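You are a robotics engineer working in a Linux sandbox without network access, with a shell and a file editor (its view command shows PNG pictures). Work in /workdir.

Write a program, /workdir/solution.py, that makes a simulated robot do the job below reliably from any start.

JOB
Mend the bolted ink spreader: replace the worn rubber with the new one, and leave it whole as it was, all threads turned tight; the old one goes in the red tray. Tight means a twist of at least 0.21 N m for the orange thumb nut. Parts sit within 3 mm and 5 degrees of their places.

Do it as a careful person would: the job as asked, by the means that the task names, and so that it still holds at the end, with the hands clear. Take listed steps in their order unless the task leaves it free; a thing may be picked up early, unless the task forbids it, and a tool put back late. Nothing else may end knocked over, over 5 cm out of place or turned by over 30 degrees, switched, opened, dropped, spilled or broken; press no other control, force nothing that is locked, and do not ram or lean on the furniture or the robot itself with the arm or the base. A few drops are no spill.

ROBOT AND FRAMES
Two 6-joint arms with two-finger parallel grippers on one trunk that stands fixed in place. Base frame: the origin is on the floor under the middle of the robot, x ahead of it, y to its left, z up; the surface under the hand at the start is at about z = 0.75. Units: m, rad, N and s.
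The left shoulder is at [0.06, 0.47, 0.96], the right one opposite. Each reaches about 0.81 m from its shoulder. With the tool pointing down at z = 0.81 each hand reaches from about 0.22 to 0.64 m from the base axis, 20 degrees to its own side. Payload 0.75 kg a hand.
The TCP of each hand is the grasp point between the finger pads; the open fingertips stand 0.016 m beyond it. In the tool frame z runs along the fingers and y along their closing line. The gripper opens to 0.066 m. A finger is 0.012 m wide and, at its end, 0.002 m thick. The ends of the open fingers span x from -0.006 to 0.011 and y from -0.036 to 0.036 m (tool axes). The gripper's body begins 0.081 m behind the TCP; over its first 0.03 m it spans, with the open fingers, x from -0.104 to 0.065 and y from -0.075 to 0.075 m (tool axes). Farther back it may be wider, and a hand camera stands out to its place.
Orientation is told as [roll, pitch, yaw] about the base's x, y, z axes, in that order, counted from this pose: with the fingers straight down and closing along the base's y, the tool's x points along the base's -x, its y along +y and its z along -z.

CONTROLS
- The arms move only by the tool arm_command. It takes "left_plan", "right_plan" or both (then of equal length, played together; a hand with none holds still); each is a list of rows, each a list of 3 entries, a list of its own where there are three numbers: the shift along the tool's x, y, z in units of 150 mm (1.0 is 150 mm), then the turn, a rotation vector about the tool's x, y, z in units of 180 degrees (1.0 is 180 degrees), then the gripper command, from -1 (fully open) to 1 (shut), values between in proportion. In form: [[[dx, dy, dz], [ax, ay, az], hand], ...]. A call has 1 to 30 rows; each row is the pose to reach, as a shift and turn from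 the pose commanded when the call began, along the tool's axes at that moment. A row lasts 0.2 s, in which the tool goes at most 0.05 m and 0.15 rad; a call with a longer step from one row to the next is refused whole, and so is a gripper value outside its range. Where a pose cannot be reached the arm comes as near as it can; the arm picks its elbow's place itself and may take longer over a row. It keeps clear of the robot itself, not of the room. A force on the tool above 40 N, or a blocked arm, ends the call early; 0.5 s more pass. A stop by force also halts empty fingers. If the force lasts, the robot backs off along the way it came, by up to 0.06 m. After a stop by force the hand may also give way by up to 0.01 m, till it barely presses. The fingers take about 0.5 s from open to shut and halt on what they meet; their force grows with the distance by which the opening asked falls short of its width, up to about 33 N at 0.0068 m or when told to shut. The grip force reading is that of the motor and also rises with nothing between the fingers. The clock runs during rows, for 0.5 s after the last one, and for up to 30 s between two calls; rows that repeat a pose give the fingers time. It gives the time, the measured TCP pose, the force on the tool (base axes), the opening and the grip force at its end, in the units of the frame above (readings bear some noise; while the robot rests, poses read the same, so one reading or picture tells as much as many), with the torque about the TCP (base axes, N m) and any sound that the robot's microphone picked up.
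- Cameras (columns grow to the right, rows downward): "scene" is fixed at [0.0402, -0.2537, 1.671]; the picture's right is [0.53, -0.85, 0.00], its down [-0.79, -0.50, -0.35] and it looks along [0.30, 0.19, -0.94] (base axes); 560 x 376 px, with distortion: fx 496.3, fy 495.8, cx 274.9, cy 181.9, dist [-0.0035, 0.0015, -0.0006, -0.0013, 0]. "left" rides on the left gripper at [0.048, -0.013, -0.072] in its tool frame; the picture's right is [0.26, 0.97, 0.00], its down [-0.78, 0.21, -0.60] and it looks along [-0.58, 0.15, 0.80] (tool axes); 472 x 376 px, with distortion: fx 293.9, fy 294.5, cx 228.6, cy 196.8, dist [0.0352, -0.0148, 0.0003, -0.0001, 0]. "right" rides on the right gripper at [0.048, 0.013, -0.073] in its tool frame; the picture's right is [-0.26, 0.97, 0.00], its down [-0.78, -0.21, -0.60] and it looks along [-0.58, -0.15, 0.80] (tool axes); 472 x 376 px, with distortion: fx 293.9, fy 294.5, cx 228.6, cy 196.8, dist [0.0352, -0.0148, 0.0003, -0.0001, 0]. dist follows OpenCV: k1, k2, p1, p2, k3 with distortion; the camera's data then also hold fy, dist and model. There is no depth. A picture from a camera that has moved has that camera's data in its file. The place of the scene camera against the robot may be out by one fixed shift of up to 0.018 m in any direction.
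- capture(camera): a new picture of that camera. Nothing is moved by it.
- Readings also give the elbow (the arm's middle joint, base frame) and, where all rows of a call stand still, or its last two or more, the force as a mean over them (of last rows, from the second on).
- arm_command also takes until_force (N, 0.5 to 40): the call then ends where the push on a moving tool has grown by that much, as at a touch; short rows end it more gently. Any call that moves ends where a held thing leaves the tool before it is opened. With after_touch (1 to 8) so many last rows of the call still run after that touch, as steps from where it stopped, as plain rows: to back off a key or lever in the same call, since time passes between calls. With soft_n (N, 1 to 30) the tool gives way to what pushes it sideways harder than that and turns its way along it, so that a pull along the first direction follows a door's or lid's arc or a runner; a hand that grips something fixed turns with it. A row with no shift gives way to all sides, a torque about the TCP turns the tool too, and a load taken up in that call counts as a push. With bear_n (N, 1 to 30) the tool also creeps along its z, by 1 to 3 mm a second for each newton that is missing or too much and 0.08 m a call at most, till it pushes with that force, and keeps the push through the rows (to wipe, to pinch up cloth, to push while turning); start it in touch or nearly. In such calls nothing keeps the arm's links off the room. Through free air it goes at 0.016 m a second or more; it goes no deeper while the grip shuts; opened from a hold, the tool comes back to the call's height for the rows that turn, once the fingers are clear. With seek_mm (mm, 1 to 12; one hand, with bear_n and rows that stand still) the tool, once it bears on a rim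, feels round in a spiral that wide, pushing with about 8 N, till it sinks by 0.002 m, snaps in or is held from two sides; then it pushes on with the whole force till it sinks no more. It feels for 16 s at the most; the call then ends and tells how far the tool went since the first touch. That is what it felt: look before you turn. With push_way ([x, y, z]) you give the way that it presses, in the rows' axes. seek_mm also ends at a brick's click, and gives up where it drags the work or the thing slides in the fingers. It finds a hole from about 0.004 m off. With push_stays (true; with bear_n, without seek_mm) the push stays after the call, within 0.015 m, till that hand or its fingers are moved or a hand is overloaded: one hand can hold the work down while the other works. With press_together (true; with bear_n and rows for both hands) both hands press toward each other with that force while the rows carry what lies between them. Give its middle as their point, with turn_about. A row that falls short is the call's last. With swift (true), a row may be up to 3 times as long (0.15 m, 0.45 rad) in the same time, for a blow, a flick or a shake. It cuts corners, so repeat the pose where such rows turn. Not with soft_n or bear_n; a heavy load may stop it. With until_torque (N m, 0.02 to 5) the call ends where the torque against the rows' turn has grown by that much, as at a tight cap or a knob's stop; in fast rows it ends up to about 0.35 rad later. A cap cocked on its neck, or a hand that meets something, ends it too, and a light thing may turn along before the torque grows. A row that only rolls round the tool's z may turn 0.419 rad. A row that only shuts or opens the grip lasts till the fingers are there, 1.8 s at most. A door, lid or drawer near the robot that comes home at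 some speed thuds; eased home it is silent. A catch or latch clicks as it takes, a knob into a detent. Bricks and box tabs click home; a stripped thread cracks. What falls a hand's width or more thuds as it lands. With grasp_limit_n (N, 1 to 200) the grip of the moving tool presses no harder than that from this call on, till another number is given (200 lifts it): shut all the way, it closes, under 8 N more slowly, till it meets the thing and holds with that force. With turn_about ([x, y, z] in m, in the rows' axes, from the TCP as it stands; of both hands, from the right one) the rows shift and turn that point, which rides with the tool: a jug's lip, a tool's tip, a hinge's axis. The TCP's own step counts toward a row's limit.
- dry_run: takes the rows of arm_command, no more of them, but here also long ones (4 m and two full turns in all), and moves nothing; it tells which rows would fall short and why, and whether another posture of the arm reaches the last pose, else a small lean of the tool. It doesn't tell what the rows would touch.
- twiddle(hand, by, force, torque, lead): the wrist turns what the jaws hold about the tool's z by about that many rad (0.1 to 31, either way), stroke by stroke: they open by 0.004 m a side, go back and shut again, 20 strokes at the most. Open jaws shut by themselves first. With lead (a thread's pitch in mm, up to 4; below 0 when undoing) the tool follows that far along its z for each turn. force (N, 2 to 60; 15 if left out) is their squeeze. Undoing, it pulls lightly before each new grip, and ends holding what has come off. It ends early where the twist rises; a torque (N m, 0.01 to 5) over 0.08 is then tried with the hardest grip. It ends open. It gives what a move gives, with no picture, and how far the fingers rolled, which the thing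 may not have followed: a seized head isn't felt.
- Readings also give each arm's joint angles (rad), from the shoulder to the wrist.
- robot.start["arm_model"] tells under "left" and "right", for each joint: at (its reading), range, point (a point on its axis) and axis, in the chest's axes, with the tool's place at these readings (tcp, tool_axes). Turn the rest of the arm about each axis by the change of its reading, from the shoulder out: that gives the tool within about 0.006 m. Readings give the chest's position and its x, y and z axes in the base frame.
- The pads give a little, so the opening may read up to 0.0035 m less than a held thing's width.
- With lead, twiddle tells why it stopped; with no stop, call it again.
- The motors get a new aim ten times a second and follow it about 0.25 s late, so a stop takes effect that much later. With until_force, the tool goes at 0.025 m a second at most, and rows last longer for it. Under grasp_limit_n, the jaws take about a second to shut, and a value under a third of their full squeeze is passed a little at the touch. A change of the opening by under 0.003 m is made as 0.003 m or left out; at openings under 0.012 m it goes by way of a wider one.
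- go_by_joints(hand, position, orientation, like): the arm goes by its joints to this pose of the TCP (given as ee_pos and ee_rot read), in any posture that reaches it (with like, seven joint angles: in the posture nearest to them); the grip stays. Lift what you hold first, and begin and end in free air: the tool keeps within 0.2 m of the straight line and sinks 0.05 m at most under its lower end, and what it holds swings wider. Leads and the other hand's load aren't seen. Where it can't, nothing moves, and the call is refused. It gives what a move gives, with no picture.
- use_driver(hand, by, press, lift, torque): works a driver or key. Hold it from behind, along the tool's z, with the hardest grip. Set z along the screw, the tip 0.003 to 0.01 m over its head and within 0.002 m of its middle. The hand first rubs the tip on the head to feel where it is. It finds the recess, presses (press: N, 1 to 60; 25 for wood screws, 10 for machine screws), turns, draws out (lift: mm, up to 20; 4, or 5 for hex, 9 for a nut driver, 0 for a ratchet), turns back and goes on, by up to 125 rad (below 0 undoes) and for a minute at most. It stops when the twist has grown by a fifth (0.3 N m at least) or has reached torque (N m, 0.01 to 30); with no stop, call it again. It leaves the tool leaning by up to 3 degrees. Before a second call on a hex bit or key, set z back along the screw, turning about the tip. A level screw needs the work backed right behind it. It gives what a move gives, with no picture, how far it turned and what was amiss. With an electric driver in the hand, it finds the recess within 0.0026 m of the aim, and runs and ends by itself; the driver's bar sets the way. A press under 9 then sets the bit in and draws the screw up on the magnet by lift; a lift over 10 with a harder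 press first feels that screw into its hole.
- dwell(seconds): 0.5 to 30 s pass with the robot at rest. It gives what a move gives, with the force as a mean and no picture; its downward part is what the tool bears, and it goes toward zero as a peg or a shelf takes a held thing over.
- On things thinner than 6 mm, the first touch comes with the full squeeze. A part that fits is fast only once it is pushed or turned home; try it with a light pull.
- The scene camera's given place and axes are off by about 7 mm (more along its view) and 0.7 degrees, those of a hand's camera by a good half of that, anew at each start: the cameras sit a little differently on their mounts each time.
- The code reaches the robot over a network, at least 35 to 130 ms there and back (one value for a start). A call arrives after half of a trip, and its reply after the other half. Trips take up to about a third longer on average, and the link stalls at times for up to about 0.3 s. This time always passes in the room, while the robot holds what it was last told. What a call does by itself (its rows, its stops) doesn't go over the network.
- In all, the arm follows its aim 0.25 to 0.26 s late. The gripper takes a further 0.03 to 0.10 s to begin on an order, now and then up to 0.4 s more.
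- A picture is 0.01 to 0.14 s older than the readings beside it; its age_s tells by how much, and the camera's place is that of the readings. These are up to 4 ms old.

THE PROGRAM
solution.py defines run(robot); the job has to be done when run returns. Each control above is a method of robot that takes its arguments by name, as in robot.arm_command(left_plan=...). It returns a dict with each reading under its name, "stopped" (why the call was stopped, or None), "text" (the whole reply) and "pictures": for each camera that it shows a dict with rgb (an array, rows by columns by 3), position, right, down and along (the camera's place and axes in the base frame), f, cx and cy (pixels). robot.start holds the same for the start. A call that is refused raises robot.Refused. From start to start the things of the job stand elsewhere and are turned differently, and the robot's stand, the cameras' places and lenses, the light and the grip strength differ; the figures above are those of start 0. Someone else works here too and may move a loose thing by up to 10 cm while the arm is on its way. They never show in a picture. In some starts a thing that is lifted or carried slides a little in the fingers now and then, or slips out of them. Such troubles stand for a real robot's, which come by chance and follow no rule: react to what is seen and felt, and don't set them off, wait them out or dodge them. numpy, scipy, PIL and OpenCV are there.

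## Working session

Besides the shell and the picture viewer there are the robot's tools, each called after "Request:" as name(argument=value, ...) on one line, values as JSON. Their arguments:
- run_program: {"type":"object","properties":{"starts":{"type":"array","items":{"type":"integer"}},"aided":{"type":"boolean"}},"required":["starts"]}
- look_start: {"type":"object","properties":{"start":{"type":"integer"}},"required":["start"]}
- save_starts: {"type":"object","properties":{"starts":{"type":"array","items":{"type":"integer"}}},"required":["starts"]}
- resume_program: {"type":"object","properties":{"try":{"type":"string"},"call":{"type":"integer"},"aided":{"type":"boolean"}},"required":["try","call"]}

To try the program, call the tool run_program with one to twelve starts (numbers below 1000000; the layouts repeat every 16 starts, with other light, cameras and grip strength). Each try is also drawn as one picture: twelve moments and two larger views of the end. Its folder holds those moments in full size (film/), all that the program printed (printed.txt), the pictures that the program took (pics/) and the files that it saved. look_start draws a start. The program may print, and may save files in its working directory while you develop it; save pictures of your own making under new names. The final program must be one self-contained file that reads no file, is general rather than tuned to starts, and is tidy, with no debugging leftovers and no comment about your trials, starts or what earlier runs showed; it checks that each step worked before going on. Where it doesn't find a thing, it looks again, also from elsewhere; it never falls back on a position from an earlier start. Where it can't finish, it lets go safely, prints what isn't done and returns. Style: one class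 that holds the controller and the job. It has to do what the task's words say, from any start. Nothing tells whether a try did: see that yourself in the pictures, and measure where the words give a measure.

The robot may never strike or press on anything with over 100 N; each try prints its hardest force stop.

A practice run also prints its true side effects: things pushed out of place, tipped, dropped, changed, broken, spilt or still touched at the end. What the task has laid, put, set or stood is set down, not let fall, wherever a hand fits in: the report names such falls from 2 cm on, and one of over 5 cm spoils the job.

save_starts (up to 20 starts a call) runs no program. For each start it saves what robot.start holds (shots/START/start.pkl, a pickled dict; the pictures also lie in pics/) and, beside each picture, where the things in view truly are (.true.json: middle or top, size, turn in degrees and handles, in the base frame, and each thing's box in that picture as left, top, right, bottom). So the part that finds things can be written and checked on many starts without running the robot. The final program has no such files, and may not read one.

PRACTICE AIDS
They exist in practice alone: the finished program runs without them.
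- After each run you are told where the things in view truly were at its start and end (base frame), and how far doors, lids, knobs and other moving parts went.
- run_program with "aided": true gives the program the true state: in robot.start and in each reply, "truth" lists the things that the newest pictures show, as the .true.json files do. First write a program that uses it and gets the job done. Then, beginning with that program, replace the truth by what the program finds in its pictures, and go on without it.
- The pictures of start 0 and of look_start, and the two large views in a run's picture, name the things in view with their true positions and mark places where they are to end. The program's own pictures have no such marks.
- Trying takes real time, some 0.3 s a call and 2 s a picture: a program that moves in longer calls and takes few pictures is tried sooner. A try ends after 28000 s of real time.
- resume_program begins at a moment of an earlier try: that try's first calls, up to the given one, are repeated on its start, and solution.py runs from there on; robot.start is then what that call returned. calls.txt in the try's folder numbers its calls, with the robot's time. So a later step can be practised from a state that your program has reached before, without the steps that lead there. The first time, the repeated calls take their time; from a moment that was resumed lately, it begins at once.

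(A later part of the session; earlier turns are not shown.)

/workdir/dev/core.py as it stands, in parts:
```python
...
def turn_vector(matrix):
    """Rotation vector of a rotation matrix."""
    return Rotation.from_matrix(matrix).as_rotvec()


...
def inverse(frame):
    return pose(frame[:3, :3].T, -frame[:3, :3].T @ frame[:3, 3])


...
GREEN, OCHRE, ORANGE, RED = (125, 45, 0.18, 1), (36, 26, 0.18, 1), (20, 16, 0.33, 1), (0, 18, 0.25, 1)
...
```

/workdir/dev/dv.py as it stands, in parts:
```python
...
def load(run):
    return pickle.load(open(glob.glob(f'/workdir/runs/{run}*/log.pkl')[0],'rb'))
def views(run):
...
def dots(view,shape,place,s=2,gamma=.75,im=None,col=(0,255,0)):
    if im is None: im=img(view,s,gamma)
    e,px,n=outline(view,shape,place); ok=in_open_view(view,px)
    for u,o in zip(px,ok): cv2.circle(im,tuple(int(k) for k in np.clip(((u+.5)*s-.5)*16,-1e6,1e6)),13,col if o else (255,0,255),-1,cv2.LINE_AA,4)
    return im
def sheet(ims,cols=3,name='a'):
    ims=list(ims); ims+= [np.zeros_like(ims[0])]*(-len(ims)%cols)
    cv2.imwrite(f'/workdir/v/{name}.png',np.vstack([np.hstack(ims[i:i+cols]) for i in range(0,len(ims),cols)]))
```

View /workdir/runs/017_start22/film.png

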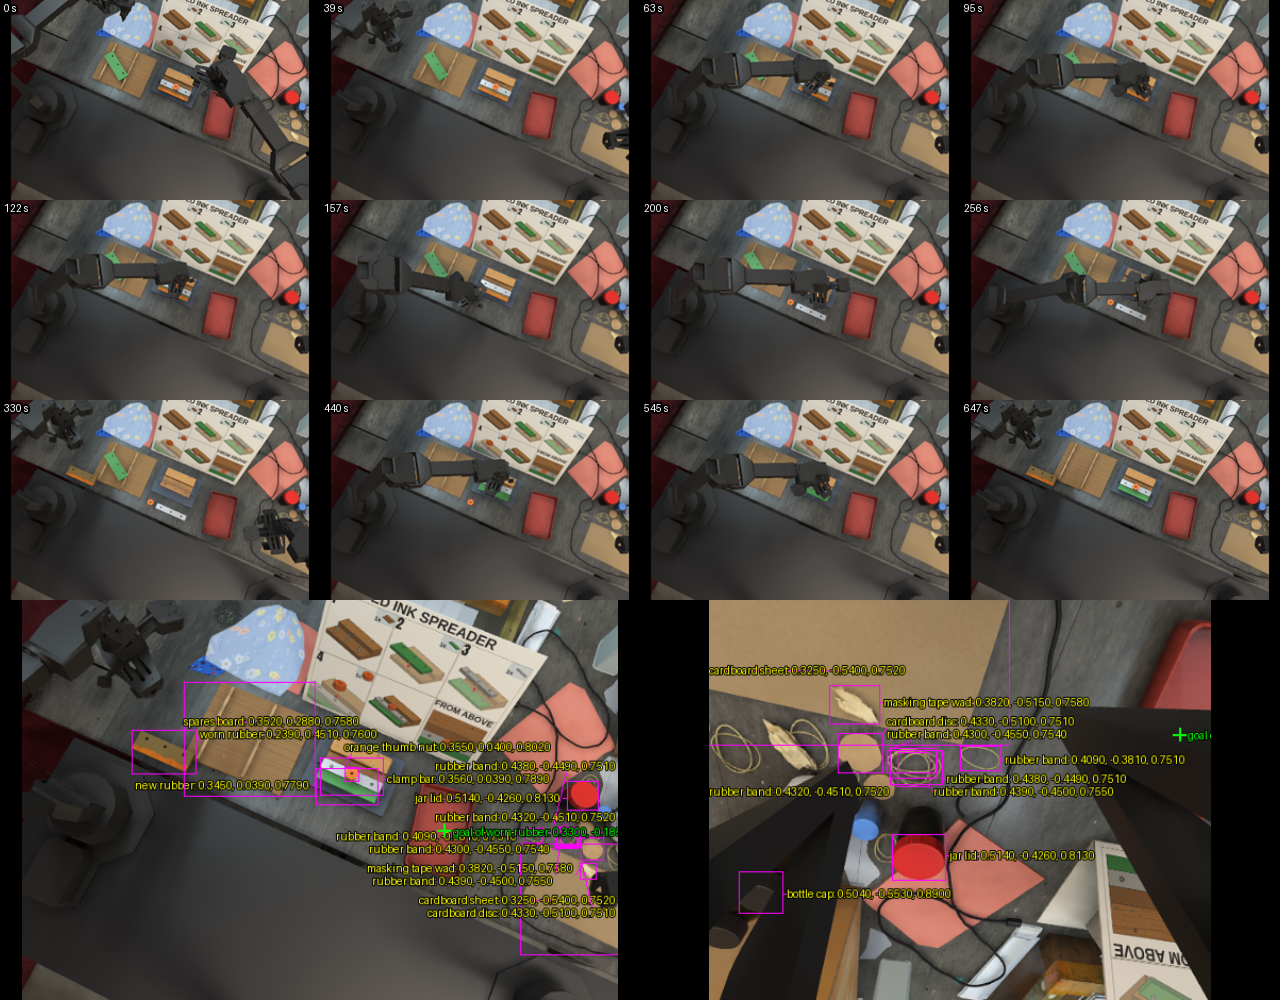

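```bash
cd /workdir/runs && sed -n '/MARK s06/,/^\[178/p' 017_start29/dev.txt | cut -c1-260
```

```text
[94 189s] MARK s06
[96 197s] move [-101. -274.  238.] r [-1.33  0.26 -0.14 -0.68  4.44 -2.52] q6 -0.39 F [-1.3  0.2  0.9] M [-0.08  0.09  0.01] w 39.6 0.0
[97 201s] move [-137.  536.  175.] l [ 0.8   0.75 -2.05  6.69 -2.66 -0.8 ] q6 1.79 F [ 0.2  1.3 -1.2] M [-0.09 -0.11  0.  ] w 66.0 0.0
[98 201s]   sight red tray NONE
[100 213s] move [-157.  449.  175.] l [-0.54  0.04  0.57  2.08  3.39 -2.28] q6 -2.72 F [-0.7  0.5 -0.3] M [ 0.01 -0.09 -0.01] w 66.0 0.0
[101 213s]   sight red tray 0.72 0.58 0.65 [-213.38  590.59   -6.85] [  0.93  -0.66 -90.09] err [-180.63  820.55   -6.85] tilt 0
[101 213s] PLAN worn rubber -> red tray None
[101 213s] PLAN worn rubber -> clamp bar ('right', array([ 0. ,  3. , 17.5]), array([ 0.,  0., -1.]), array([-0., -1.,  0.]))
[103 223s] move [-111.  602.  240.] l [-0.65 -0.49 -2.08 -2.53  8.44  1.9 ] q6 0.49 F [-0.1  0.3 -0.9] M [ 0.05 -0.03  0.  ] w 66.0 0.1
[104 226s] move [-11.  -7.  88.] r [ -0.12  -1.94  -4.07 -18.3    5.8    2.3 ] q6 -0.84 F [-0.5 -0.2 -1.2] M [ 0.   -0.04  0.02] w 39.6 0.0
[105 226s]   sight worn rubber 0.81 0.66 1.00 [-11.18  -0.58  25.09] [0.13 0.21 0.3 ] err [-0.17  0.41  0.59] tilt 0
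[107 232s] move [-11.   2.  57.] r [ 0.11 -1.11 -0.47 -2.36  1.46 -0.48] q6 -0.85 F [ 0.   0.5 -0.8] M [-0.11  0.11  0.04] w 61.6 0.0
[107 232s] settle x0 r [ 0.11 -1.11 -0.47 -2.36  1.46 -0.48] q6 -0.85 F [ 0.   0.5 -0.8] M [-0.11  0.11  0.04] w 61.6 0.0
[108 234s] move [-11.   2.  43.] r [ 0.85  0.43  1.39  1.93 -2.79  0.53] q6 -0.84 F [-0.2 -0.7  0.2] M [-0.03  0.05 -0.02] w 61.6 0.0
[109 236s] settle x1 r [ 0.15 -0.15 -0.6  -0.81 -0.46  0.9 ] q6 -0.84 F [-0.9 -1.8 -2.1] M [ 0.04 -0.08  0.  ] w 61.6 0.1
[110 236s]   sight worn rubber 0.73 0.60 1.00 [-11.23  -0.06  25.12] [0.15 0.16 0.33] err [-0.21  0.93  0.62] tilt 0
[111 237s] shut r [-11.1    2.47  42.23] q6 -0.85 F [ 0.9  0.7 -0.7] M [-0.02  0.03  0.02] w 43.7 33.1
[120 250s]    trace (-1.1 -0.5 -30.3) (-0.7 -0.5 -25.8) (-1.2 -1.0 -22.2) (-0.3 -0.1 -17.9) (0.1 0.3 -13.7) (0.5 0.4 -10.9) (-0.1 -0.3 -6.5) (0.3 0.2 -2.9) (0.7 0.5 -0.2)
[120 250s] creep [-10.   2.  74.] None r [ 0.69  0.52 -0.22  2.75 -3.34 -0.8 ] q6 -0.85 F [ 3.   2.4 -1.7] M [-0.1   0.06  0.03] w 43.7 33.4
[121 251s] move [-9.  3. 88.] r [-0.93 -1.1  -0.05 -1.51  0.52  0.7 ] q6 -0.85 F [ 0.9  1.  -0.8] M [-0.07  0.08  0.  ] w 43.7 32.8
[122 251s]   held worn rubber 0.79 0.61 [ 2.28 -0.17 16.64] up [ -0.04   0.47 -57.3 ] err [ 0.79 -0.35  0.3 ] tilt 1
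[123 253s] move [-39.  48. 145.] r [ 1.07  0.43  1.9   6.55 -2.51  5.37] q6 -0.73 F [ 1.8  1.2 -0.2] M [-0.03  0.   -0.01] w 43.7 33.0
[124 253s]   held worn rubber 0.81 0.62 [ 2.27 -0.11 16.7 ] up [  0.08   0.38 -57.3 ] err [ 0.5  -0.32  0.46] tilt 1
[124 253s]   sight clamp bar 0.96 0.48 1.00 [-97.97  24.14   1.22] [-0.61 -0.45 -0.02] err [ 0.99 -0.81  1.22] tilt 0
[125 255s] move [-98.  27.  86.] r [ 0.61  0.46  1.83 -0.24 -1.46 -1.49] q6 -0.63 F [ 0.9 -0.1 -1.8] M [ 0.09 -0.01  0.  ] w 43.7 32.9
[126 257s] move [-98.  27.  40.] r [-0.86 -1.33 -0.   -5.54  1.81  1.04] q6 -0.63 F [-1.2 -2.4  0. ] M [ 0.11 -0.03 -0.03] w 43.7 33.2
[126 257s] settle x0 r [-0.86 -1.33 -0.   -5.54  1.81  1.04] q6 -0.63 F [-1.2 -2.4  0. ] M [ 0.11 -0.03 -0.03] w 43.7 33.2
[127 260s] move [-98.  27.  26.] r [ 0.54  0.74  0.96  3.96  0.09 -2.52] q6 -0.63 F [-0.5 -1.9 -0.2] M [0.1  0.08 0.  ] w 43.7 32.9
[129 263s] move [-97.  28.  86.] r [ 0.02 -0.06 -1.59  0.38 -0.35 -0.5 ] q6 -0.63 F [ 0.3  1.6 -0.5] M [-0.11  0.01 -0.01] w 61.7 0.0
[130 263s]   sight worn rubber 0.97 0.73 1.00 [-97.04  24.45  10.44] [-0.02  0.16 -0.2 ] err [-0.02  0.45  0.94] tilt 0
[130 263s] PLAN worn rubber -> red tray ('left', array([ 0.  , 37.83, 19.33]), array([ 0.  , -0.35, -0.94]), array([-0.  ,  0.94, -0.35]))
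[131 267s] move [-101. -274.  238.] r [-1.69  1.22 -1.55 20.31  3.85  4.83] q6 -0.41 F [-1.4  0.  -0.6] M [ 0.05 -0.01 -0.04] w 61.7 0.0
[132 272s] move [-97.  72.  83.] l [  0.27   3.99 -12.82  27.56  -0.99  -4.74] q6 0.69 F [ 1.9 -1.4  0.5] M [0.05 0.1  0.01] w 66.0 0.1
[133 272s]   sight worn rubber 0.94 0.94 1.00 [-96.96  24.3    9.85] [ 0.05  0.55 -0.17] err [0.08 0.3  0.35] tilt 0
[135 275s] move [-97.  67.  42.] l [ 0.51 -0.47 -0.67  0.09  1.16 -2.71] q6 0.72 F [ 0.3  0.  -0.6] M [-0.12 -0.05  0.03] w 62.0 0.0
[135 275s] settle x0 l [ 0.51 -0.47 -0.67  0.09  1.16 -2.71] q6 0.72 F [ 0.3  0.  -0.6] M [-0.12 -0.05  0.03] w 62.0 0.0
[136 277s] move [-97.  62.  29.] l [ 2.29  0.44  2.71 -3.38 -2.28  5.77] q6 0.71 F [ 0.4 -1.3 -0.6] M [0.06 0.1  0.  ] w 62.0 0.1
[138 280s] settle x2 l [-0.68 -0.63 -0.67 -2.73  0.11 -0.54] q6 0.71 F [ 1.8 -4.9 -1.1] M [ 0.09  0.03 -0.05] w 62.0 0.0
[139 280s]   sight worn rubber 0.95 0.95 1.00 [-96.93  24.13  10.02] [ 0.05  0.33 -0.17] err [0.1  0.13 0.52] tilt 0
[140 281s] shut l [-97.56  61.59  28.8 ] q6 0.71 F [ 2.3 -5.6  0.2] M [ 0.16  0.02 -0.02] w 43.5 33.0
[141 284s] move [-98.  62.  89.] l [-0.75  1.66 -0.9   5.65  0.76 -2.  ] q6 0.68 F [-1.2  3.2 -0.5] M [-0.03  0.02  0.02] w 43.5 32.6
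[142 284s]   held worn rubber 0.95 0.88 [-29.34   0.28  30.44] up [-20.09   0.1  -53.66] err [0.61 0.14 0.23] tilt 1
[144 293s] move [-168.  512.  116.] l [  0.81  -0.81   0.3  -10.21  -2.32   4.35] q6 -2.41 F [ 0.1  0.4 -0.1] M [-0.1  -0.02 -0.01] w 43.5 32.8
[145 293s]   held worn rubber 0.93 0.86 [-28.98   0.23  30.12] up [-20.13   0.14 -53.65] err [-1.65 -0.81 -0.41] tilt 1
[145 293s]   sight red tray NONE
[146 296s] move [-168.  613.  146.] l [-1.32 -1.53 -0.78 -3.22  1.34  0.39] q6 -2.09 F [-1.2  0.2 -1.2] M [-0.12 -0.07  0.02] w 43.5 33.3
[147 296s]   held worn rubber 0.87 0.81 [-29.46   0.21  30.38] up [-20.25   0.48 -53.6 ] err [-2.74 -0.42 -1.48] tilt 0
[147 296s]   sight red tray 0.81 0.17 0.58 [-209.84  590.59   -1.96] [  0.05  -0.03 -89.88] err [-176.85  820.58   -1.96] tilt 0
[148 299s] move [-210.  552.   86.] l [  5.53   4.06   3.31   7.54 -11.04 -10.49] q6 -2.46 F [3.6 3.  3.6] M [ 0.04  0.19 -0.03] w 43.5 32.8
[149 300s] move [-210.  552.   34.] l [  5.89   3.04  54.28   4.3  -12.83 -12.92] q6 -2.46 F [3.8 3.2 8.5] M [-0.04  0.32  0.  ] w 43.5 32.5
[150 301s] settle x1 l [  5.86   2.94  54.04   4.85 -12.73 -12.32] q6 -2.46 F [3.6 3.5 8.9] M [0.   0.29 0.01] w 43.5 33.1
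[151 302s] move [-210.  552.   21.] l [  5.86   2.94  67.54   4.85 -12.73 -12.32] q6 -2.46 F [5.3 2.6 8.8] M [-0.02  0.27  0.  ] w 43.5 32.5
[152 303s] arm_command {} STOP: None | left joints allow a turn about the tool's z of: [5.411, -0.524] / heard: thud
[153 303s]   sight worn rubber NONE
[154 306s] move [-188.  568.  145.] l [-9.52 -2.75 -2.86 -3.51 25.76 -4.17] q6 -2.35 F [ 2.  -1.4  0.7] M [ 0.11  0.12 -0.02] w 62.4 0.2
[155 306s]   sight worn rubber NONE
[157 321s] move [-177.  609.  145.] l [ 0.27 -0.9  -0.43 -4.31 -0.2   2.4 ] q6 2.62 F [ 2.1  0.2 -1.5] M [-0.04 -0.04  0.01] w 62.4 0.0
[158 321s]   sight worn rubber NONE
[159 326s] arm_command {} STOP: stopped in row 8 (left hand): the force on the tool passed its limit at 46 N (the readings are from after the stop); the commanded pose is now the measured one | left joints allow a turn about the tool's z of: [0.349, -5.585] / 
[159 326s] TROUBLE the left arm was stopped: stopped in row 8 (left hand): the force on the tool passed its limit at 46 N (the readings are from after the stop); the commanded pose is now the measured one
[162 331s] move [-177.  609.  145.] l [-1.75  2.61 -1.27  7.8   1.07 -7.  ] q6 2.62 F [-0.4 -0.3 -0.6] M [ 0.03 -0.08 -0.03] w 66.0 0.1
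[163 331s]   sight worn rubber NONE
[165 346s] move [-143.  559.  175.] l [ 0.39  0.73 -0.47  3.06 -0.89  2.03] q6 -2.83 F [ 0.1  0.5 -1.2] M [0.04 0.08 0.01] w 66.0 0.0
[166 346s]   sight worn rubber NONE
[168 361s] arm_command {} STOP: stopped in row 25 (left hand): the force on the tool passed its limit at 47 N (the readings are from after the stop); the commanded pose is now the measured one | left joints allow a turn about the tool's z of: [1.222, -4.712] /
[168 361s] TROUBLE the left arm was stopped: stopped in row 25 (left hand): the force on the tool passed its limit at 47 N (the readings are from after the stop); the commanded pose is now the measured one
[171 366s] move [-168.  654.  175.] l [-0.62  2.07 -0.16  4.6   4.54  0.27] q6 2.35 F [-1.   0.1  0. ] M [0.02 0.12 0.  ] w 66.0 0.0
[172 366s]   sight worn rubber NONE
[174 381s] move [-143.  559.  175.] l [ 1.02  0.05  0.33  3.56  1.99 -3.2 ] q6 -2.83 F [ 1.5 -0.2 -1.7] M [-0.07 -0.08  0.  ] w 66.0 0.1
[175 381s]   sight worn rubber NONE
[177 393s] arm_command {} STOP: stopped in row 10 (left hand): the force on the tool passed its limit at 40 N (the readings are from after the stop); the commanded pose is now the measured one | left joints allow a turn about the tool's z of: [2.618, -3.316] /
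[177 393s] TROUBLE the left arm was stopped: stopped in row 10 (left hand): the force on the tool passed its limit at 40 N (the readings are from after the stop); the commanded pose is now the measured one
[180 400s] move [-168.  654.  175.] l [-0.82  1.22 -0.45  5.41  0.67  4.92] q6 2.34 F [-1.3  0.   1.1] M [-0.02  0.07  0.05] w 66.0 0.1
[181 400s]   sight worn rubber NONE
[183 415s] move [-143.  559.  175.] l [-0.64  1.16 -0.62  1.69 -0.55 -2.74] q6 -2.82 F [ 2.  -1.2 -0.9] M [ 0.01 -0.05 -0.01] w 66.0 0.1
[184 415s]   sight worn rubber NONE
[186 427s] arm_command {} STOP: stopped in row 10 (left hand): the force on the tool passed its limit at 40 N (the readings are from after the stop); the commanded pose is now the measured one | left joints allow a turn about the tool's z of: [2.618, -3.316] /
[186 427s] TROUBLE the left arm was stopped: stopped in row 10 (left hand): the force on the tool passed its limit at 40 N (the readings are from after the stop); the commanded pose is now the measured one
[189 434s] move [-168.  654.  175.] l [-0.91  0.83 -0.09  3.91  1.29  2.46] q6 2.34 F [-1.6 -1.   0.6] M [ 0.04 -0.05  0.01] w 66.0 0.1
[190 434s]   sight worn rubber NONE
[192 449s] move [-143.  559.  175.] l [ 0.12  0.36 -0.29  4.27  1.66  2.28] q6 -2.83 F [ 0.1 -0.5 -1.4] M [-0.04 -0.14  0.03] w 66.0 0.1
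[193 449s]   sight worn rubber NONE
[195 461s] arm_command {} STOP: stopped in row 11 (left hand): the force on the tool passed its limit at 40 N (the readings are from after the stop); the commanded pose is now the measured one | left joints allow a turn about the tool's z of: [2.618, -3.316] /
[195 461s] TROUBLE the left arm was stopped: stopped in row 11 (left hand): the force on the tool passed its limit at 40 N (the readings are from after the stop); the commanded pose is now the measured one
[198 468s] move [-168.  654.  175.] l [-0.78  0.84 -0.09  6.1   1.72 -1.28] q6 2.34 F [-0.5 -0.5  1.2] M [ 0.04  0.11 -0.02] w 66.0 0.0
[199 468s]   sight worn rubber NONE
[201 484s] move [-143.  559.  175.] l [ 0.27  1.02  0.33  4.41 -6.05 -5.08] q6 -2.83 F [ 1.9 -0.5  0.4] M [ 0.01 -0.04 -0.04] w 66.0 0.1
[202 484s]   sight worn rubber NONE
[204 496s] arm_command {} STOP: stopped in row 11 (left hand): the force on the tool passed its limit at 40 N (the readings are from after the stop); the commanded pose is now the measured one | left joints allow a turn about the tool's z of: [2.618, -3.316] /
[204 496s] TROUBLE the left arm was stopped: stopped in row 11 (left hand): the force on the tool passed its limit at 40 N (the readings are from after the stop); the commanded pose is now the measured one
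[207 503s] move [-168.  654.  175.] l [-1.2   0.75  0.06  5.02  2.93  3.8 ] q6 2.34 F [-0.4 -1.6  0.7] M [0.03 0.11 0.  ] w 66.0 0.0
[208 503s]   sight worn rubber NONE
[210 518s] move [-143.  559.  175.] l [-0.07  0.29 -0.1   2.93 -3.7  -4.34] q6 -2.83 F [-0.6  0.3 -0.7] M [-0.1  -0.05  0.04] w 66.0 0.1
[211 518s]   sight worn rubber NONE
[213 530s] arm_command {} STOP: stopped in row 11 (left hand): the force on the tool passed its limit at 40 N (the readings are from after the stop); the commanded pose is now the measured one | left joints allow a turn about the tool's z of: [2.618, -3.316] /
[213 530s] TROUBLE the left arm was stopped: stopped in row 11 (left hand): the force on the tool passed its limit at 40 N (the readings are from after the stop); the commanded pose is now the measured one
[216 538s] move [-168.  654.  175.] l [-0.86  1.57 -0.35  2.7   0.06  5.04] q6 2.35 F [ 0.3 -0.4 -0.1] M [ 0.02  0.06 -0.03] w 66.0 0.1
[217 538s]   sight worn rubber NONE
[219 553s] move [-143.  559.  175.] l [-0.95  1.64 -1.47 -1.05  3.26 -4.59] q6 -2.82 F [ 0.3 -0.7 -1.3] M [0.04 0.03 0.02] w 66.0 0.0
[220 553s]   sight worn rubber NONE
[222 565s] arm_command {} STOP: stopped in row 10 (left hand): the force on the tool passed its limit at 40 N (the readings are from after the stop); the commanded pose is now the measured one | left joints allow a turn about the tool's z of: [2.618, -3.316] /
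[222 565s] TROUBLE the left arm was stopped: stopped in row 10 (left hand): the force on the tool passed its limit at 40 N (the readings are from after the stop); the commanded pose is now the measured one
[222 565s] MARK s07
[224 569s] move [-111.  602.  240.] l [-1.36  1.54 -2.03  8.08 11.7   5.17] q6 0.48 F [ 0.6 -0.5 -1.4] M [ 0.04  0.02 -0.03] w 66.0 0.1
[224 569s] MARK s08
```

```bash
cd /workdir/runs && head -22 017_start22/dev.txt | cut -c1-200; head -24 017_start29/dev.txt | cut -c1-200; cd ../dev; cat > t28.py <<'E'
from dv import *
ims=[]
for run,ns in (('017_start22',[106,131]),('017_start29',[101,147])):
    V=views(run); F=pickle.load(open(f'/workdir/runs/{run}/fits.pkl','rb'))
    for n,shape,frame,doubt,f in F:
        if f and n==0 and shape.tint in (RED,GREEN,OCHRE) and f[1]>.8: print(run,shape.tint,f[0][:3,3]*1e3,np.degrees(turn_vector(f[0][:3,:3])),np.round(f[1:],2))
    for n in ns:
        f=[x for x in F if x[0]==n and x[1].tint==RED and x[4]][0]
        ims.append(dots(V[n],f[1],inverse(V[n].camera)@f[4][0],s=1.4))
sheet(ims,2,'a')
E
python3 t28.py; grep -h "sight red tray" ../runs/01[67]*/dev.txt | cut -c1-150
```

```text
[0 0s] MARK s01
[1 15s] move [  43. -398.  240.] l [ 0.03 -0.24 -0.81  5.22  0.54  0.94] q6 0.38 F [ 2.5 -0.2  0.9] M [0.06 0.16 0.  ] w 65.9 0.1
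[2 17s] move [ 23.  21. 131.] r [ 1.36 -0.08 -4.63  9.98 -2.37 -2.51] q6 0.27 F [-2.9 -4.3 -0.7] M [ 0.1   0.01 -0.02] w 65.9 0.1
[3 17s]   sight spreader 0.91 0.85 0.92 [-3.05  0.08 -1.1 ] [  0.5    0.58 179.99] err [-64.86   0.29  -0.63] tilt 0
[4 24s] move [ 24. -21. 131.] r [ 1.62  0.13 -2.37 -0.71  5.41  4.33] q6 -1.38 F [-0.5 -0.3 -0.6] M [ 0.12 -0.04 -0.02] w 65.9 0.0
[5 24s]   sight spreader 0.92 0.86 0.75 [ 0.36 -0.84  0.46] [ 0.15  0.5  -0.03] err [ 0.65 -0.95  0.49] tilt 0
[7 32s] move [-113.   31.  131.] r [ 0.24  0.87 -1.52  3.41  1.89 -0.13] q6 1.49 F [1.6 6.4 0.5] M [-0.07  0.08  0.04] w 65.9 0.1
[8 32s]   sight spreader 0.86 0.86 0.81 [-0.92 -0.78  0.22] [-0.17 -0.94 -0.17] err [-1.47 -0.77  1.02] tilt 0
[8 32s] BEARINGS right offsets [ 0.   -6.3   4.03 -2.49 11.03 15.82] fingers 0.97 S [352.29  38.56 751.23] -0.1
[10 40s] move [ -53. -478.  239.] r [-0.89  0.57 -1.3   1.17  3.    6.97] q6 -0.40 F [-3.3 -0.6 -1.4] M [-0.03 -0.11  0.04] w 65.9 0.1
[11 45s] move [-23. -15. 131.] l [ -0.15  -1.85  -7.64 -25.8   -0.77  -3.22] q6 1.68 F [ 1.6 -2.5 -0.1] M [0.11 0.09 0.04] w 65.9 0.0
[12 45s]   sight spreader 0.94 0.84 1.00 [-7.84 11.65 -1.22] [  3.8   -1.85 179.56] err [-68.4   11.16   0.36] tilt 0
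[13 52s] move [-18.  21. 131.] l [-0.05  0.57 -0.66 -2.26 -1.23  0.41] q6 -0.23 F [-0.4  0.8 -1.4] M [-0.09 -0.07 -0.02] w 65.9 0.0
[14 52s]   sight spreader 0.95 0.86 0.97 [-0.85  0.77 -0.44] [-0.1   0.29 -0.07] err [-0.68  0.79 -0.3 ] tilt 0
[15 58s] move [-15. -68. 131.] l [ 0.66  0.44  1.99  5.59 -0.25  1.07] q6 -2.40 F [-2.2  3.3 -0.1] M [0.03 0.04 0.01] w 65.9 0.2
[16 58s]   sight spreader 0.94 0.94 0.89 [-0.81  0.03 -0.35] [0.23 0.25 0.03] err [-0.66 -0.08 -0.19] tilt 0
[16 58s] BEARINGS left offsets [  0.    -1.28  -2.43  18.6   44.13 -24.4 ] fingers 0.97 S [344.56  37.87 750.39] 0.5
[16 58s] MARK s02
[18 61s] move [ 0.  0. 88.] l [ 0.6   0.7   0.03 -3.84  3.61  5.31] q6 -2.31 F [-0.5  0.8 -0.8] M [-0.09 -0.02  0.  ] w 44.0 0.0
[19 61s]   sight thumb nut 0.89 0.89 1.00 [ 0.16 -0.59 44.46] [ 0.06 -0.37  5.68] err [ 0.11 -0.6   0.46] tilt 0
[21 66s] roll 5.06 None l [ 0.37  0.32 89.07] q6 2.74 F [-0.2 -0.3  0.4] M [-0.06  0.    0.01] w 40.0 0.0
[22 68s] move [ 0. -1. 63.] l [-1.71 -0.04 -0.78  2.41  6.79 -6.98] q6 2.75 F [ 0.5 -0.3 -0.3] M [0.13 0.04 0.  ] w 40.0 0.0
[0 0s] MARK s01
[1 10s] move [-101. -295.  240.] r [ 0.25 -1.1  -0.06  0.73  1.41 -3.15] q6 -0.38 F [1.8 0.1 0.5] M [-0.09  0.08  0.05] w 66.0 0.1
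[2 13s] move [-136.   77.  141.] l [ 0.12  0.18 -3.24  9.14 -2.77 -3.59] q6 -0.68 F [-1.7  5.  -0.7] M [-0.03  0.02  0.01] w 66.0 0.0
[3 13s]   sight spreader 0.85 0.81 0.81 [ -0.39 -19.2   -3.34] [ 2.97 -2.02 -7.27] err [ -1.94 -24.79  -2.11] tilt 0
[4 18s] move [-39. 155. 131.] l [ 0.57  1.47 -5.41 -0.51 10.51  6.18] q6 0.42 F [ 4.  -5.1  0.1] M [0.08 0.   0.02] w 66.0 0.0
[5 18s]   sight spreader 0.86 0.86 1.00 [-7.19 11.94  2.19] [-0.21  1.11  0.12] err [-6.56 12.13  1.88] tilt 0
[6 21s] move [  3. 200. 191.] l [ 0.27 -0.21  0.39 -2.38 -1.2  -0.71] q6 0.80 F [ 5.8 -7.   1.3] M [0.12 0.04 0.01] w 66.0 0.1
[7 21s]   sight spreader 0.87 0.87 1.00 [-0.07  0.61  0.33] [-0.05  0.13  0.03] err [0.01 0.66 0.56] tilt 0
[7 21s] BEARINGS left offsets [ -0.   -10.2   13.46  34.51 -40.66 113.89] fingers 0.98 S [ 403.45 -163.08  750.47] 0.7
[8 25s] move [-111.  602.  240.] l [ -3.5    0.47   2.   -22.28  -3.69  -3.24] q6 0.52 F [-1.8  1.  -0.7] M [ 0.04 -0.11  0.  ] w 66.0 0.0
[9 28s] move [-12. -26. 131.] r [ -0.42  -1.44  -5.22 -17.71   7.94   6.4 ] q6 -0.31 F [-0.4 -1.  -1.3] M [ 0.03 -0.06  0.03] w 66.0 0.0
[10 28s]   sight spreader 0.91 0.83 0.94 [-0.31 -9.18  1.12] [ 2.11  1.01 -0.67] err [  0.26 -10.76   0.83] tilt 0
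[11 33s] move [-12.  26. 131.] r [ 0.19  0.25  0.14  1.08 -0.72 -0.11] q6 1.82 F [ 0.4  1.3 -0.6] M [ 0.02 -0.06 -0.02] w 66.0 0.1
[12 33s]   sight spreader 0.95 0.90 1.00 [0.6  1.99 0.13] [ 0.54 -0.12 -0.1 ] err [0.54 1.63 0.49] tilt 0
[14 43s] move [ 32.  -8. 161.] r [-0.38  0.71 -0.79  1.24  6.1   4.13] q6 -2.23 F [-1.9 -1.1 -0.8] M [-0.01 -0.06 -0.01] w 66.0 0.0
[15 43s]   sight spreader 0.92 0.90 0.97 [-0.14 -0.87 -0.47] [ 0.06  0.55 -0.18] err [ 0.18 -1.01 -0.46] tilt 0
[15 43s] BEARINGS right offsets [  0.    -6.38   8.77 -42.12  13.94  14.45] fingers 0.95 S [ 404.09 -167.35  751.52] 0.6
[15 43s] MARK s02
[17 47s] move [ 0.  0. 88.] r [ 0.96  0.12 -0.51 -2.91 -1.33  4.09] q6 -2.17 F [0.  0.  0.6] M [ 0.02 -0.02  0.  ] w 44.0 0.2
[18 47s]   sight thumb nut 0.86 0.86 1.00 [ 0.34  0.48 44.37] [-0.17  0.39  5.82] err [0.39 0.51 0.37] tilt 0
[20 52s] roll 4.92 None r [ 1.25  0.12 87.18] q6 2.75 F [ 1.5  2.4 -0.9] M [-0.02 -0.04  0.02] w 40.0 0.1
[21 54s] move [ 0.  0. 63.] r [-1.   -1.62  0.94 -5.47  1.2  -9.15] q6 2.76 F [-2.4 -2.3 -0.1] M [ 0.05 -0.04 -0.01] w 40.0 0.2
[23 56s] settle x2 r [-0.31 -0.5  -0.7  -1.95  1.25  2.39] q6 2.74 F [-1.4 -1.4 -1.1] M [ 0.04 -0.07  0.02] w 40.0 0.1
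[24 58s] shut r [ 0.24  0.41 62.29] q6 2.74 F [1.9 1.3 0.5] M [-0.1   0.13  0.  ] w 25.2 33.0
017_start22 (36, 26, 0.18, 1) [-9.98 42.47  0.25] [  -2.33    0.01 -179.  ] [0.86 0.59 1.  ]
017_start22 (36, 26, 0.18, 1) [-9.96 42.44  0.22] [  -2.32   -0.05 -179.01] [0.86 0.59 1.  ]
017_start22 (0, 18, 0.25, 1) [ -28.52 -181.94   -2.64] [ 1.68 -0.08 10.48] [0.99 0.62 1.  ]
017_start22 (0, 18, 0.25, 1) [ -23.25 -179.2   -18.8 ] [ 9.53 -2.53 12.2 ] [0.9  0.63 1.  ]
017_start22 (0, 18, 0.25, 1) [ -32.61 -181.96   -1.32] [ 2.21  0.02 10.44] [0.99 0.61 1.  ]
017_start22 (125, 45, 0.18, 1) [-13.75 344.64   8.9 ] [  1.13  -0.11 -33.61] [0.95 0.95 1.  ]
017_start22 (125, 45, 0.18, 1) [-13.76 344.59   8.99] [  1.06  -0.22 -33.67] [0.95 0.95 1.  ]
017_start22 (125, 45, 0.18, 1) [-14.47 343.76  11.43] [  0.8    0.11 -33.62] [0.95 0.95 1.  ]
017_start29 (36, 26, 0.18, 1) [  40.81 -144.99    9.81] [ 3.37 -0.64  0.04] [0.93 0.43 1.  ]
017_start29 (36, 26, 0.18, 1) [  41.04 -145.03    9.65] [ 3.27 -0.85 -0.02] [0.93 0.43 1.  ]
017_start29 (36, 26, 0.18, 1) [  41.27 -145.11    9.49] [ 3.13 -1.07 -0.09] [0.93 0.43 1.  ]
017_start29 (36, 26, 0.18, 1) [  39.38 -150.      9.93] [-0.62  1.1  -1.42] [0.89 0.44 1.  ]
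017_start29 (0, 18, 0.25, 1) [-130.78  332.52   -2.62] [ 0.12  0.4  83.08] [0.99 0.32 1.  ]
017_start29 (0, 18, 0.25, 1) [-131.31  330.26    0.41] [ -0.77  -0.04 -96.81] [1.   0.32 1.  ]
017_start29 (0, 18, 0.25, 1) [-129.17  343.53  -11.41] [ 3.53 -2.7  83.26] [0.99 0.32 1.  ]
017_start29 (125, 45, 0.18, 1) [ 47.1  140.92  14.34] [ 2.51 -2.26 62.09] [0.9 0.9 1. ]
017_start29 (125, 45, 0.18, 1) [ 47.23 141.02  14.07] [ 2.39 -2.43 62.  ] [0.9 0.9 1. ]
017_start29 (125, 45, 0.18, 1) [ 46.69 140.58  15.21] [ 2.82 -1.74 62.35] [0.91 0.91 1.  ]
017_start29 (125, 45, 0.18, 1) [ 47.39 141.15  13.73] [ 2.3  -2.62 61.92] [0.9 0.9 1. ]
[99 205s]   sight red tray 0.98 0.67 1.00 [  -8.42 -241.26    0.63] [-0.41  0.47 -9.47] err [ 1.7  -1.17  0.63] tilt 0
[119 237s]   sight red tray 0.99 0.43 1.00 [ -13.02 -239.32   -0.01] [-0.1   0.41 -9.32] err [-2.92  0.69 -0.01] tilt 0
[96 198s]   sight red tray 0.95 0.74 1.00 [  -4.8  -199.14   -0.9 ] [-1.12 -0.3  -7.47] err [-0.85 -1.86 -0.91] tilt 0
[120 233s]   sight red tray 0.94 0.43 1.00 [  -2.33 -196.96    0.7 ] [-0.32  0.27 -7.59] err [1.74 0.11 0.7 ] tilt 0
[107 210s]   sight red tray 0.90 0.90 1.00 [ -23.04 -231.04    0.5 ] [-0.27  0.94 18.21] err [-3.83 -0.94  0.49] tilt 0
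[146 284s]   sight red tray NONE
[148 287s]   sight red tray 0.97 0.18 1.00 [ -22.63 -232.28    0.43] [-0.03  0.14 17.82] err [-3.6  -2.27  0.43] tilt 0
[95 202s]   sight red tray 0.92 0.64 1.00 [ -18.22 -200.24   -0.87] [ 0.69 -0.04 -2.01] err [-0.23 -1.41 -0.87] tilt 0
[115 234s]   sight red tray 0.93 0.45 1.00 [ -20.   -200.75    1.1 ] [-0.18 -0.72 -2.45] err [-2.18 -1.7   1.1 ] tilt 0
[103 214s]   sight red tray 0.97 0.74 1.00 [ -21.57 -210.75   -3.24] [-0.55 -0.16 -4.39] err [-1.6  -0.62 -3.24] tilt 0
[126 251s]   sight red tray 0.99 0.38 1.00 [ -24.82 -207.47   -0.16] [-0.07  0.49 -4.09] err [-4.7   2.55 -0.16] tilt 0
[99 213s]   sight red tray 0.88 0.54 0.93 [  17.05 -222.7    -2.43] [-0.12 -0.05  4.21] err [20.03  3.33 -2.43] tilt 0
[121 247s]   sight red tray 0.83 0.18 1.00 [   9.6  -229.11   -7.58] [0.16 0.86 3.79] err [12.81 -3.14 -7.58] tilt 0
[98 211s]   sight red tray NONE
[100 216s]   sight red tray NONE
[102 220s]   sight red tray NONE
[104 224s]   sight red tray NONE
[106 229s]   sight red tray NONE
[108 233s]   sight red tray NONE
[111 244s]   sight red tray 0.90 0.39 0.91 [  13.88 -192.54   -0.38] [0.41 0.25 7.58] err [18.95  1.36 -0.38] tilt 0
[138 292s]   sight red tray 0.85 0.32 0.92 [   9.08 -193.03    0.29] [-0.02  0.11  7.89] err [14.1   0.98  0.29] tilt 0
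[100 217s]   sight red tray 0.99 0.80 1.00 [ -40.95 -193.25   -1.92] [-0.06 -0.69  3.19] err [-5.12  0.76 -1.92] tilt 0
[123 266s]   sight red tray 0.96 0.44 1.00 [ -39.86 -192.71    1.76] [-0.17  0.23  3.36] err [-3.8   1.34  1.76] tilt 0
[97 209s]   sight red tray NONE
[99 215s]   sight red tray NONE
[101 220s]   sight red tray NONE
[104 228s]   sight red tray NONE
[106 233s]   sight red tray 0.69 0.35 0.62 [-115.29  408.91    0.7 ] [ -0.14  -0.19 -89.81] 
[127 268s]   sight red tray NONE
[129 271s]   sight red tray NONE
[131 274s]   sight red tray 0.91 0.17 0.80 [-115.95  408.9     0.37] [ -0.02  -0.01 -89.95] 
[100 211s]   sight red tray 0.91 0.63 1.00 [ -38.   -247.24   -3.85] [-0.27 -0.2   6.97] err [-3.05 -1.18 -3.85] tilt 0
[120 243s]   sight red tray 0.93 0.34 1.00 [ -40.77 -247.51    0.78] [-0.05  0.12  7.06] err [-5.74 -1.5   0.78] tilt 0
[106 209s]   sight red tray 0.87 0.61 1.00 [ -30.6  -233.12   -0.76] [ -0.16   1.34 -11.35] err [-1.27 -0.11 -0.77] tilt 0
[127 245s]   sight red tray 0.93 0.49 1.00 [ -33.32 -229.89   -1.47] [  0.2    1.13 -12.42] err [-4.05  3.03 -1.47] tilt 0
[104 208s]   sight red tray 0.91 0.74 1.00 [ -19.88 -230.88   -0.95] [0.41 0.21 1.35] err [ 0.17 -1.98 -0.95] tilt 0
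[125 241s]   sight red tray 0.96 0.51 1.00 [ -17.66 -229.89    1.06] [ 0.12 -0.49  1.16] err [ 2.22 -0.92  1.06] tilt 0
[107 235s]   sight red tray 0.97 0.64 1.00 [   5.56 -249.61    0.1 ] [ 0.27 -0.01 -2.07] err [-0.44 -0.68  0.1 ] tilt 0
[131 273s]   sight red tray 0.92 0.47 1.00 [   9.5  -250.43    0.99] [-0.55 -0.59 -2.19] err [ 3.35 -1.29  0.99] tilt 0
[100 208s]   sight red tray 0.94 0.78 1.00 [ -42.11 -215.2    -2.39] [ 0.78 -0.08  2.23] err [-2.13 -0.39 -2.39] tilt 0
[123 248s]   sight red tray 0.91 0.43 1.00 [ -44.63 -212.88   -0.29] [-0.29  0.58  2.07] err [-4.49  2.19 -0.29] tilt 0
[98 201s]   sight red tray NONE
[101 213s]   sight red tray 0.72 0.58 0.65 [-213.38  590.59   -6.85] [  0.93  -0.66 -90.09] err [-180.63  820.55   -6.85] tilt 0
[145 293s]   sight red tray NONE
[147 296s]   sight red tray 0.81 0.17 0.58 [-209.84  590.59   -1.96] [  0.05  -0.03 -89.88] err [-176.85  820.58   -1.96] tilt 0
[105 227s]   sight red tray 0.99 0.54 1.00 [ -14.96 -200.8     2.07] [-0.01 -0.12  0.83] err [1.01 1.2  2.07] tilt 0
[127 262s]   sight red tray 0.96 0.51 1.00 [ -12.12 -200.3     0.05] [ 0.15 -0.52  0.86] err [3.76 1.66 0.05] tilt 0
```

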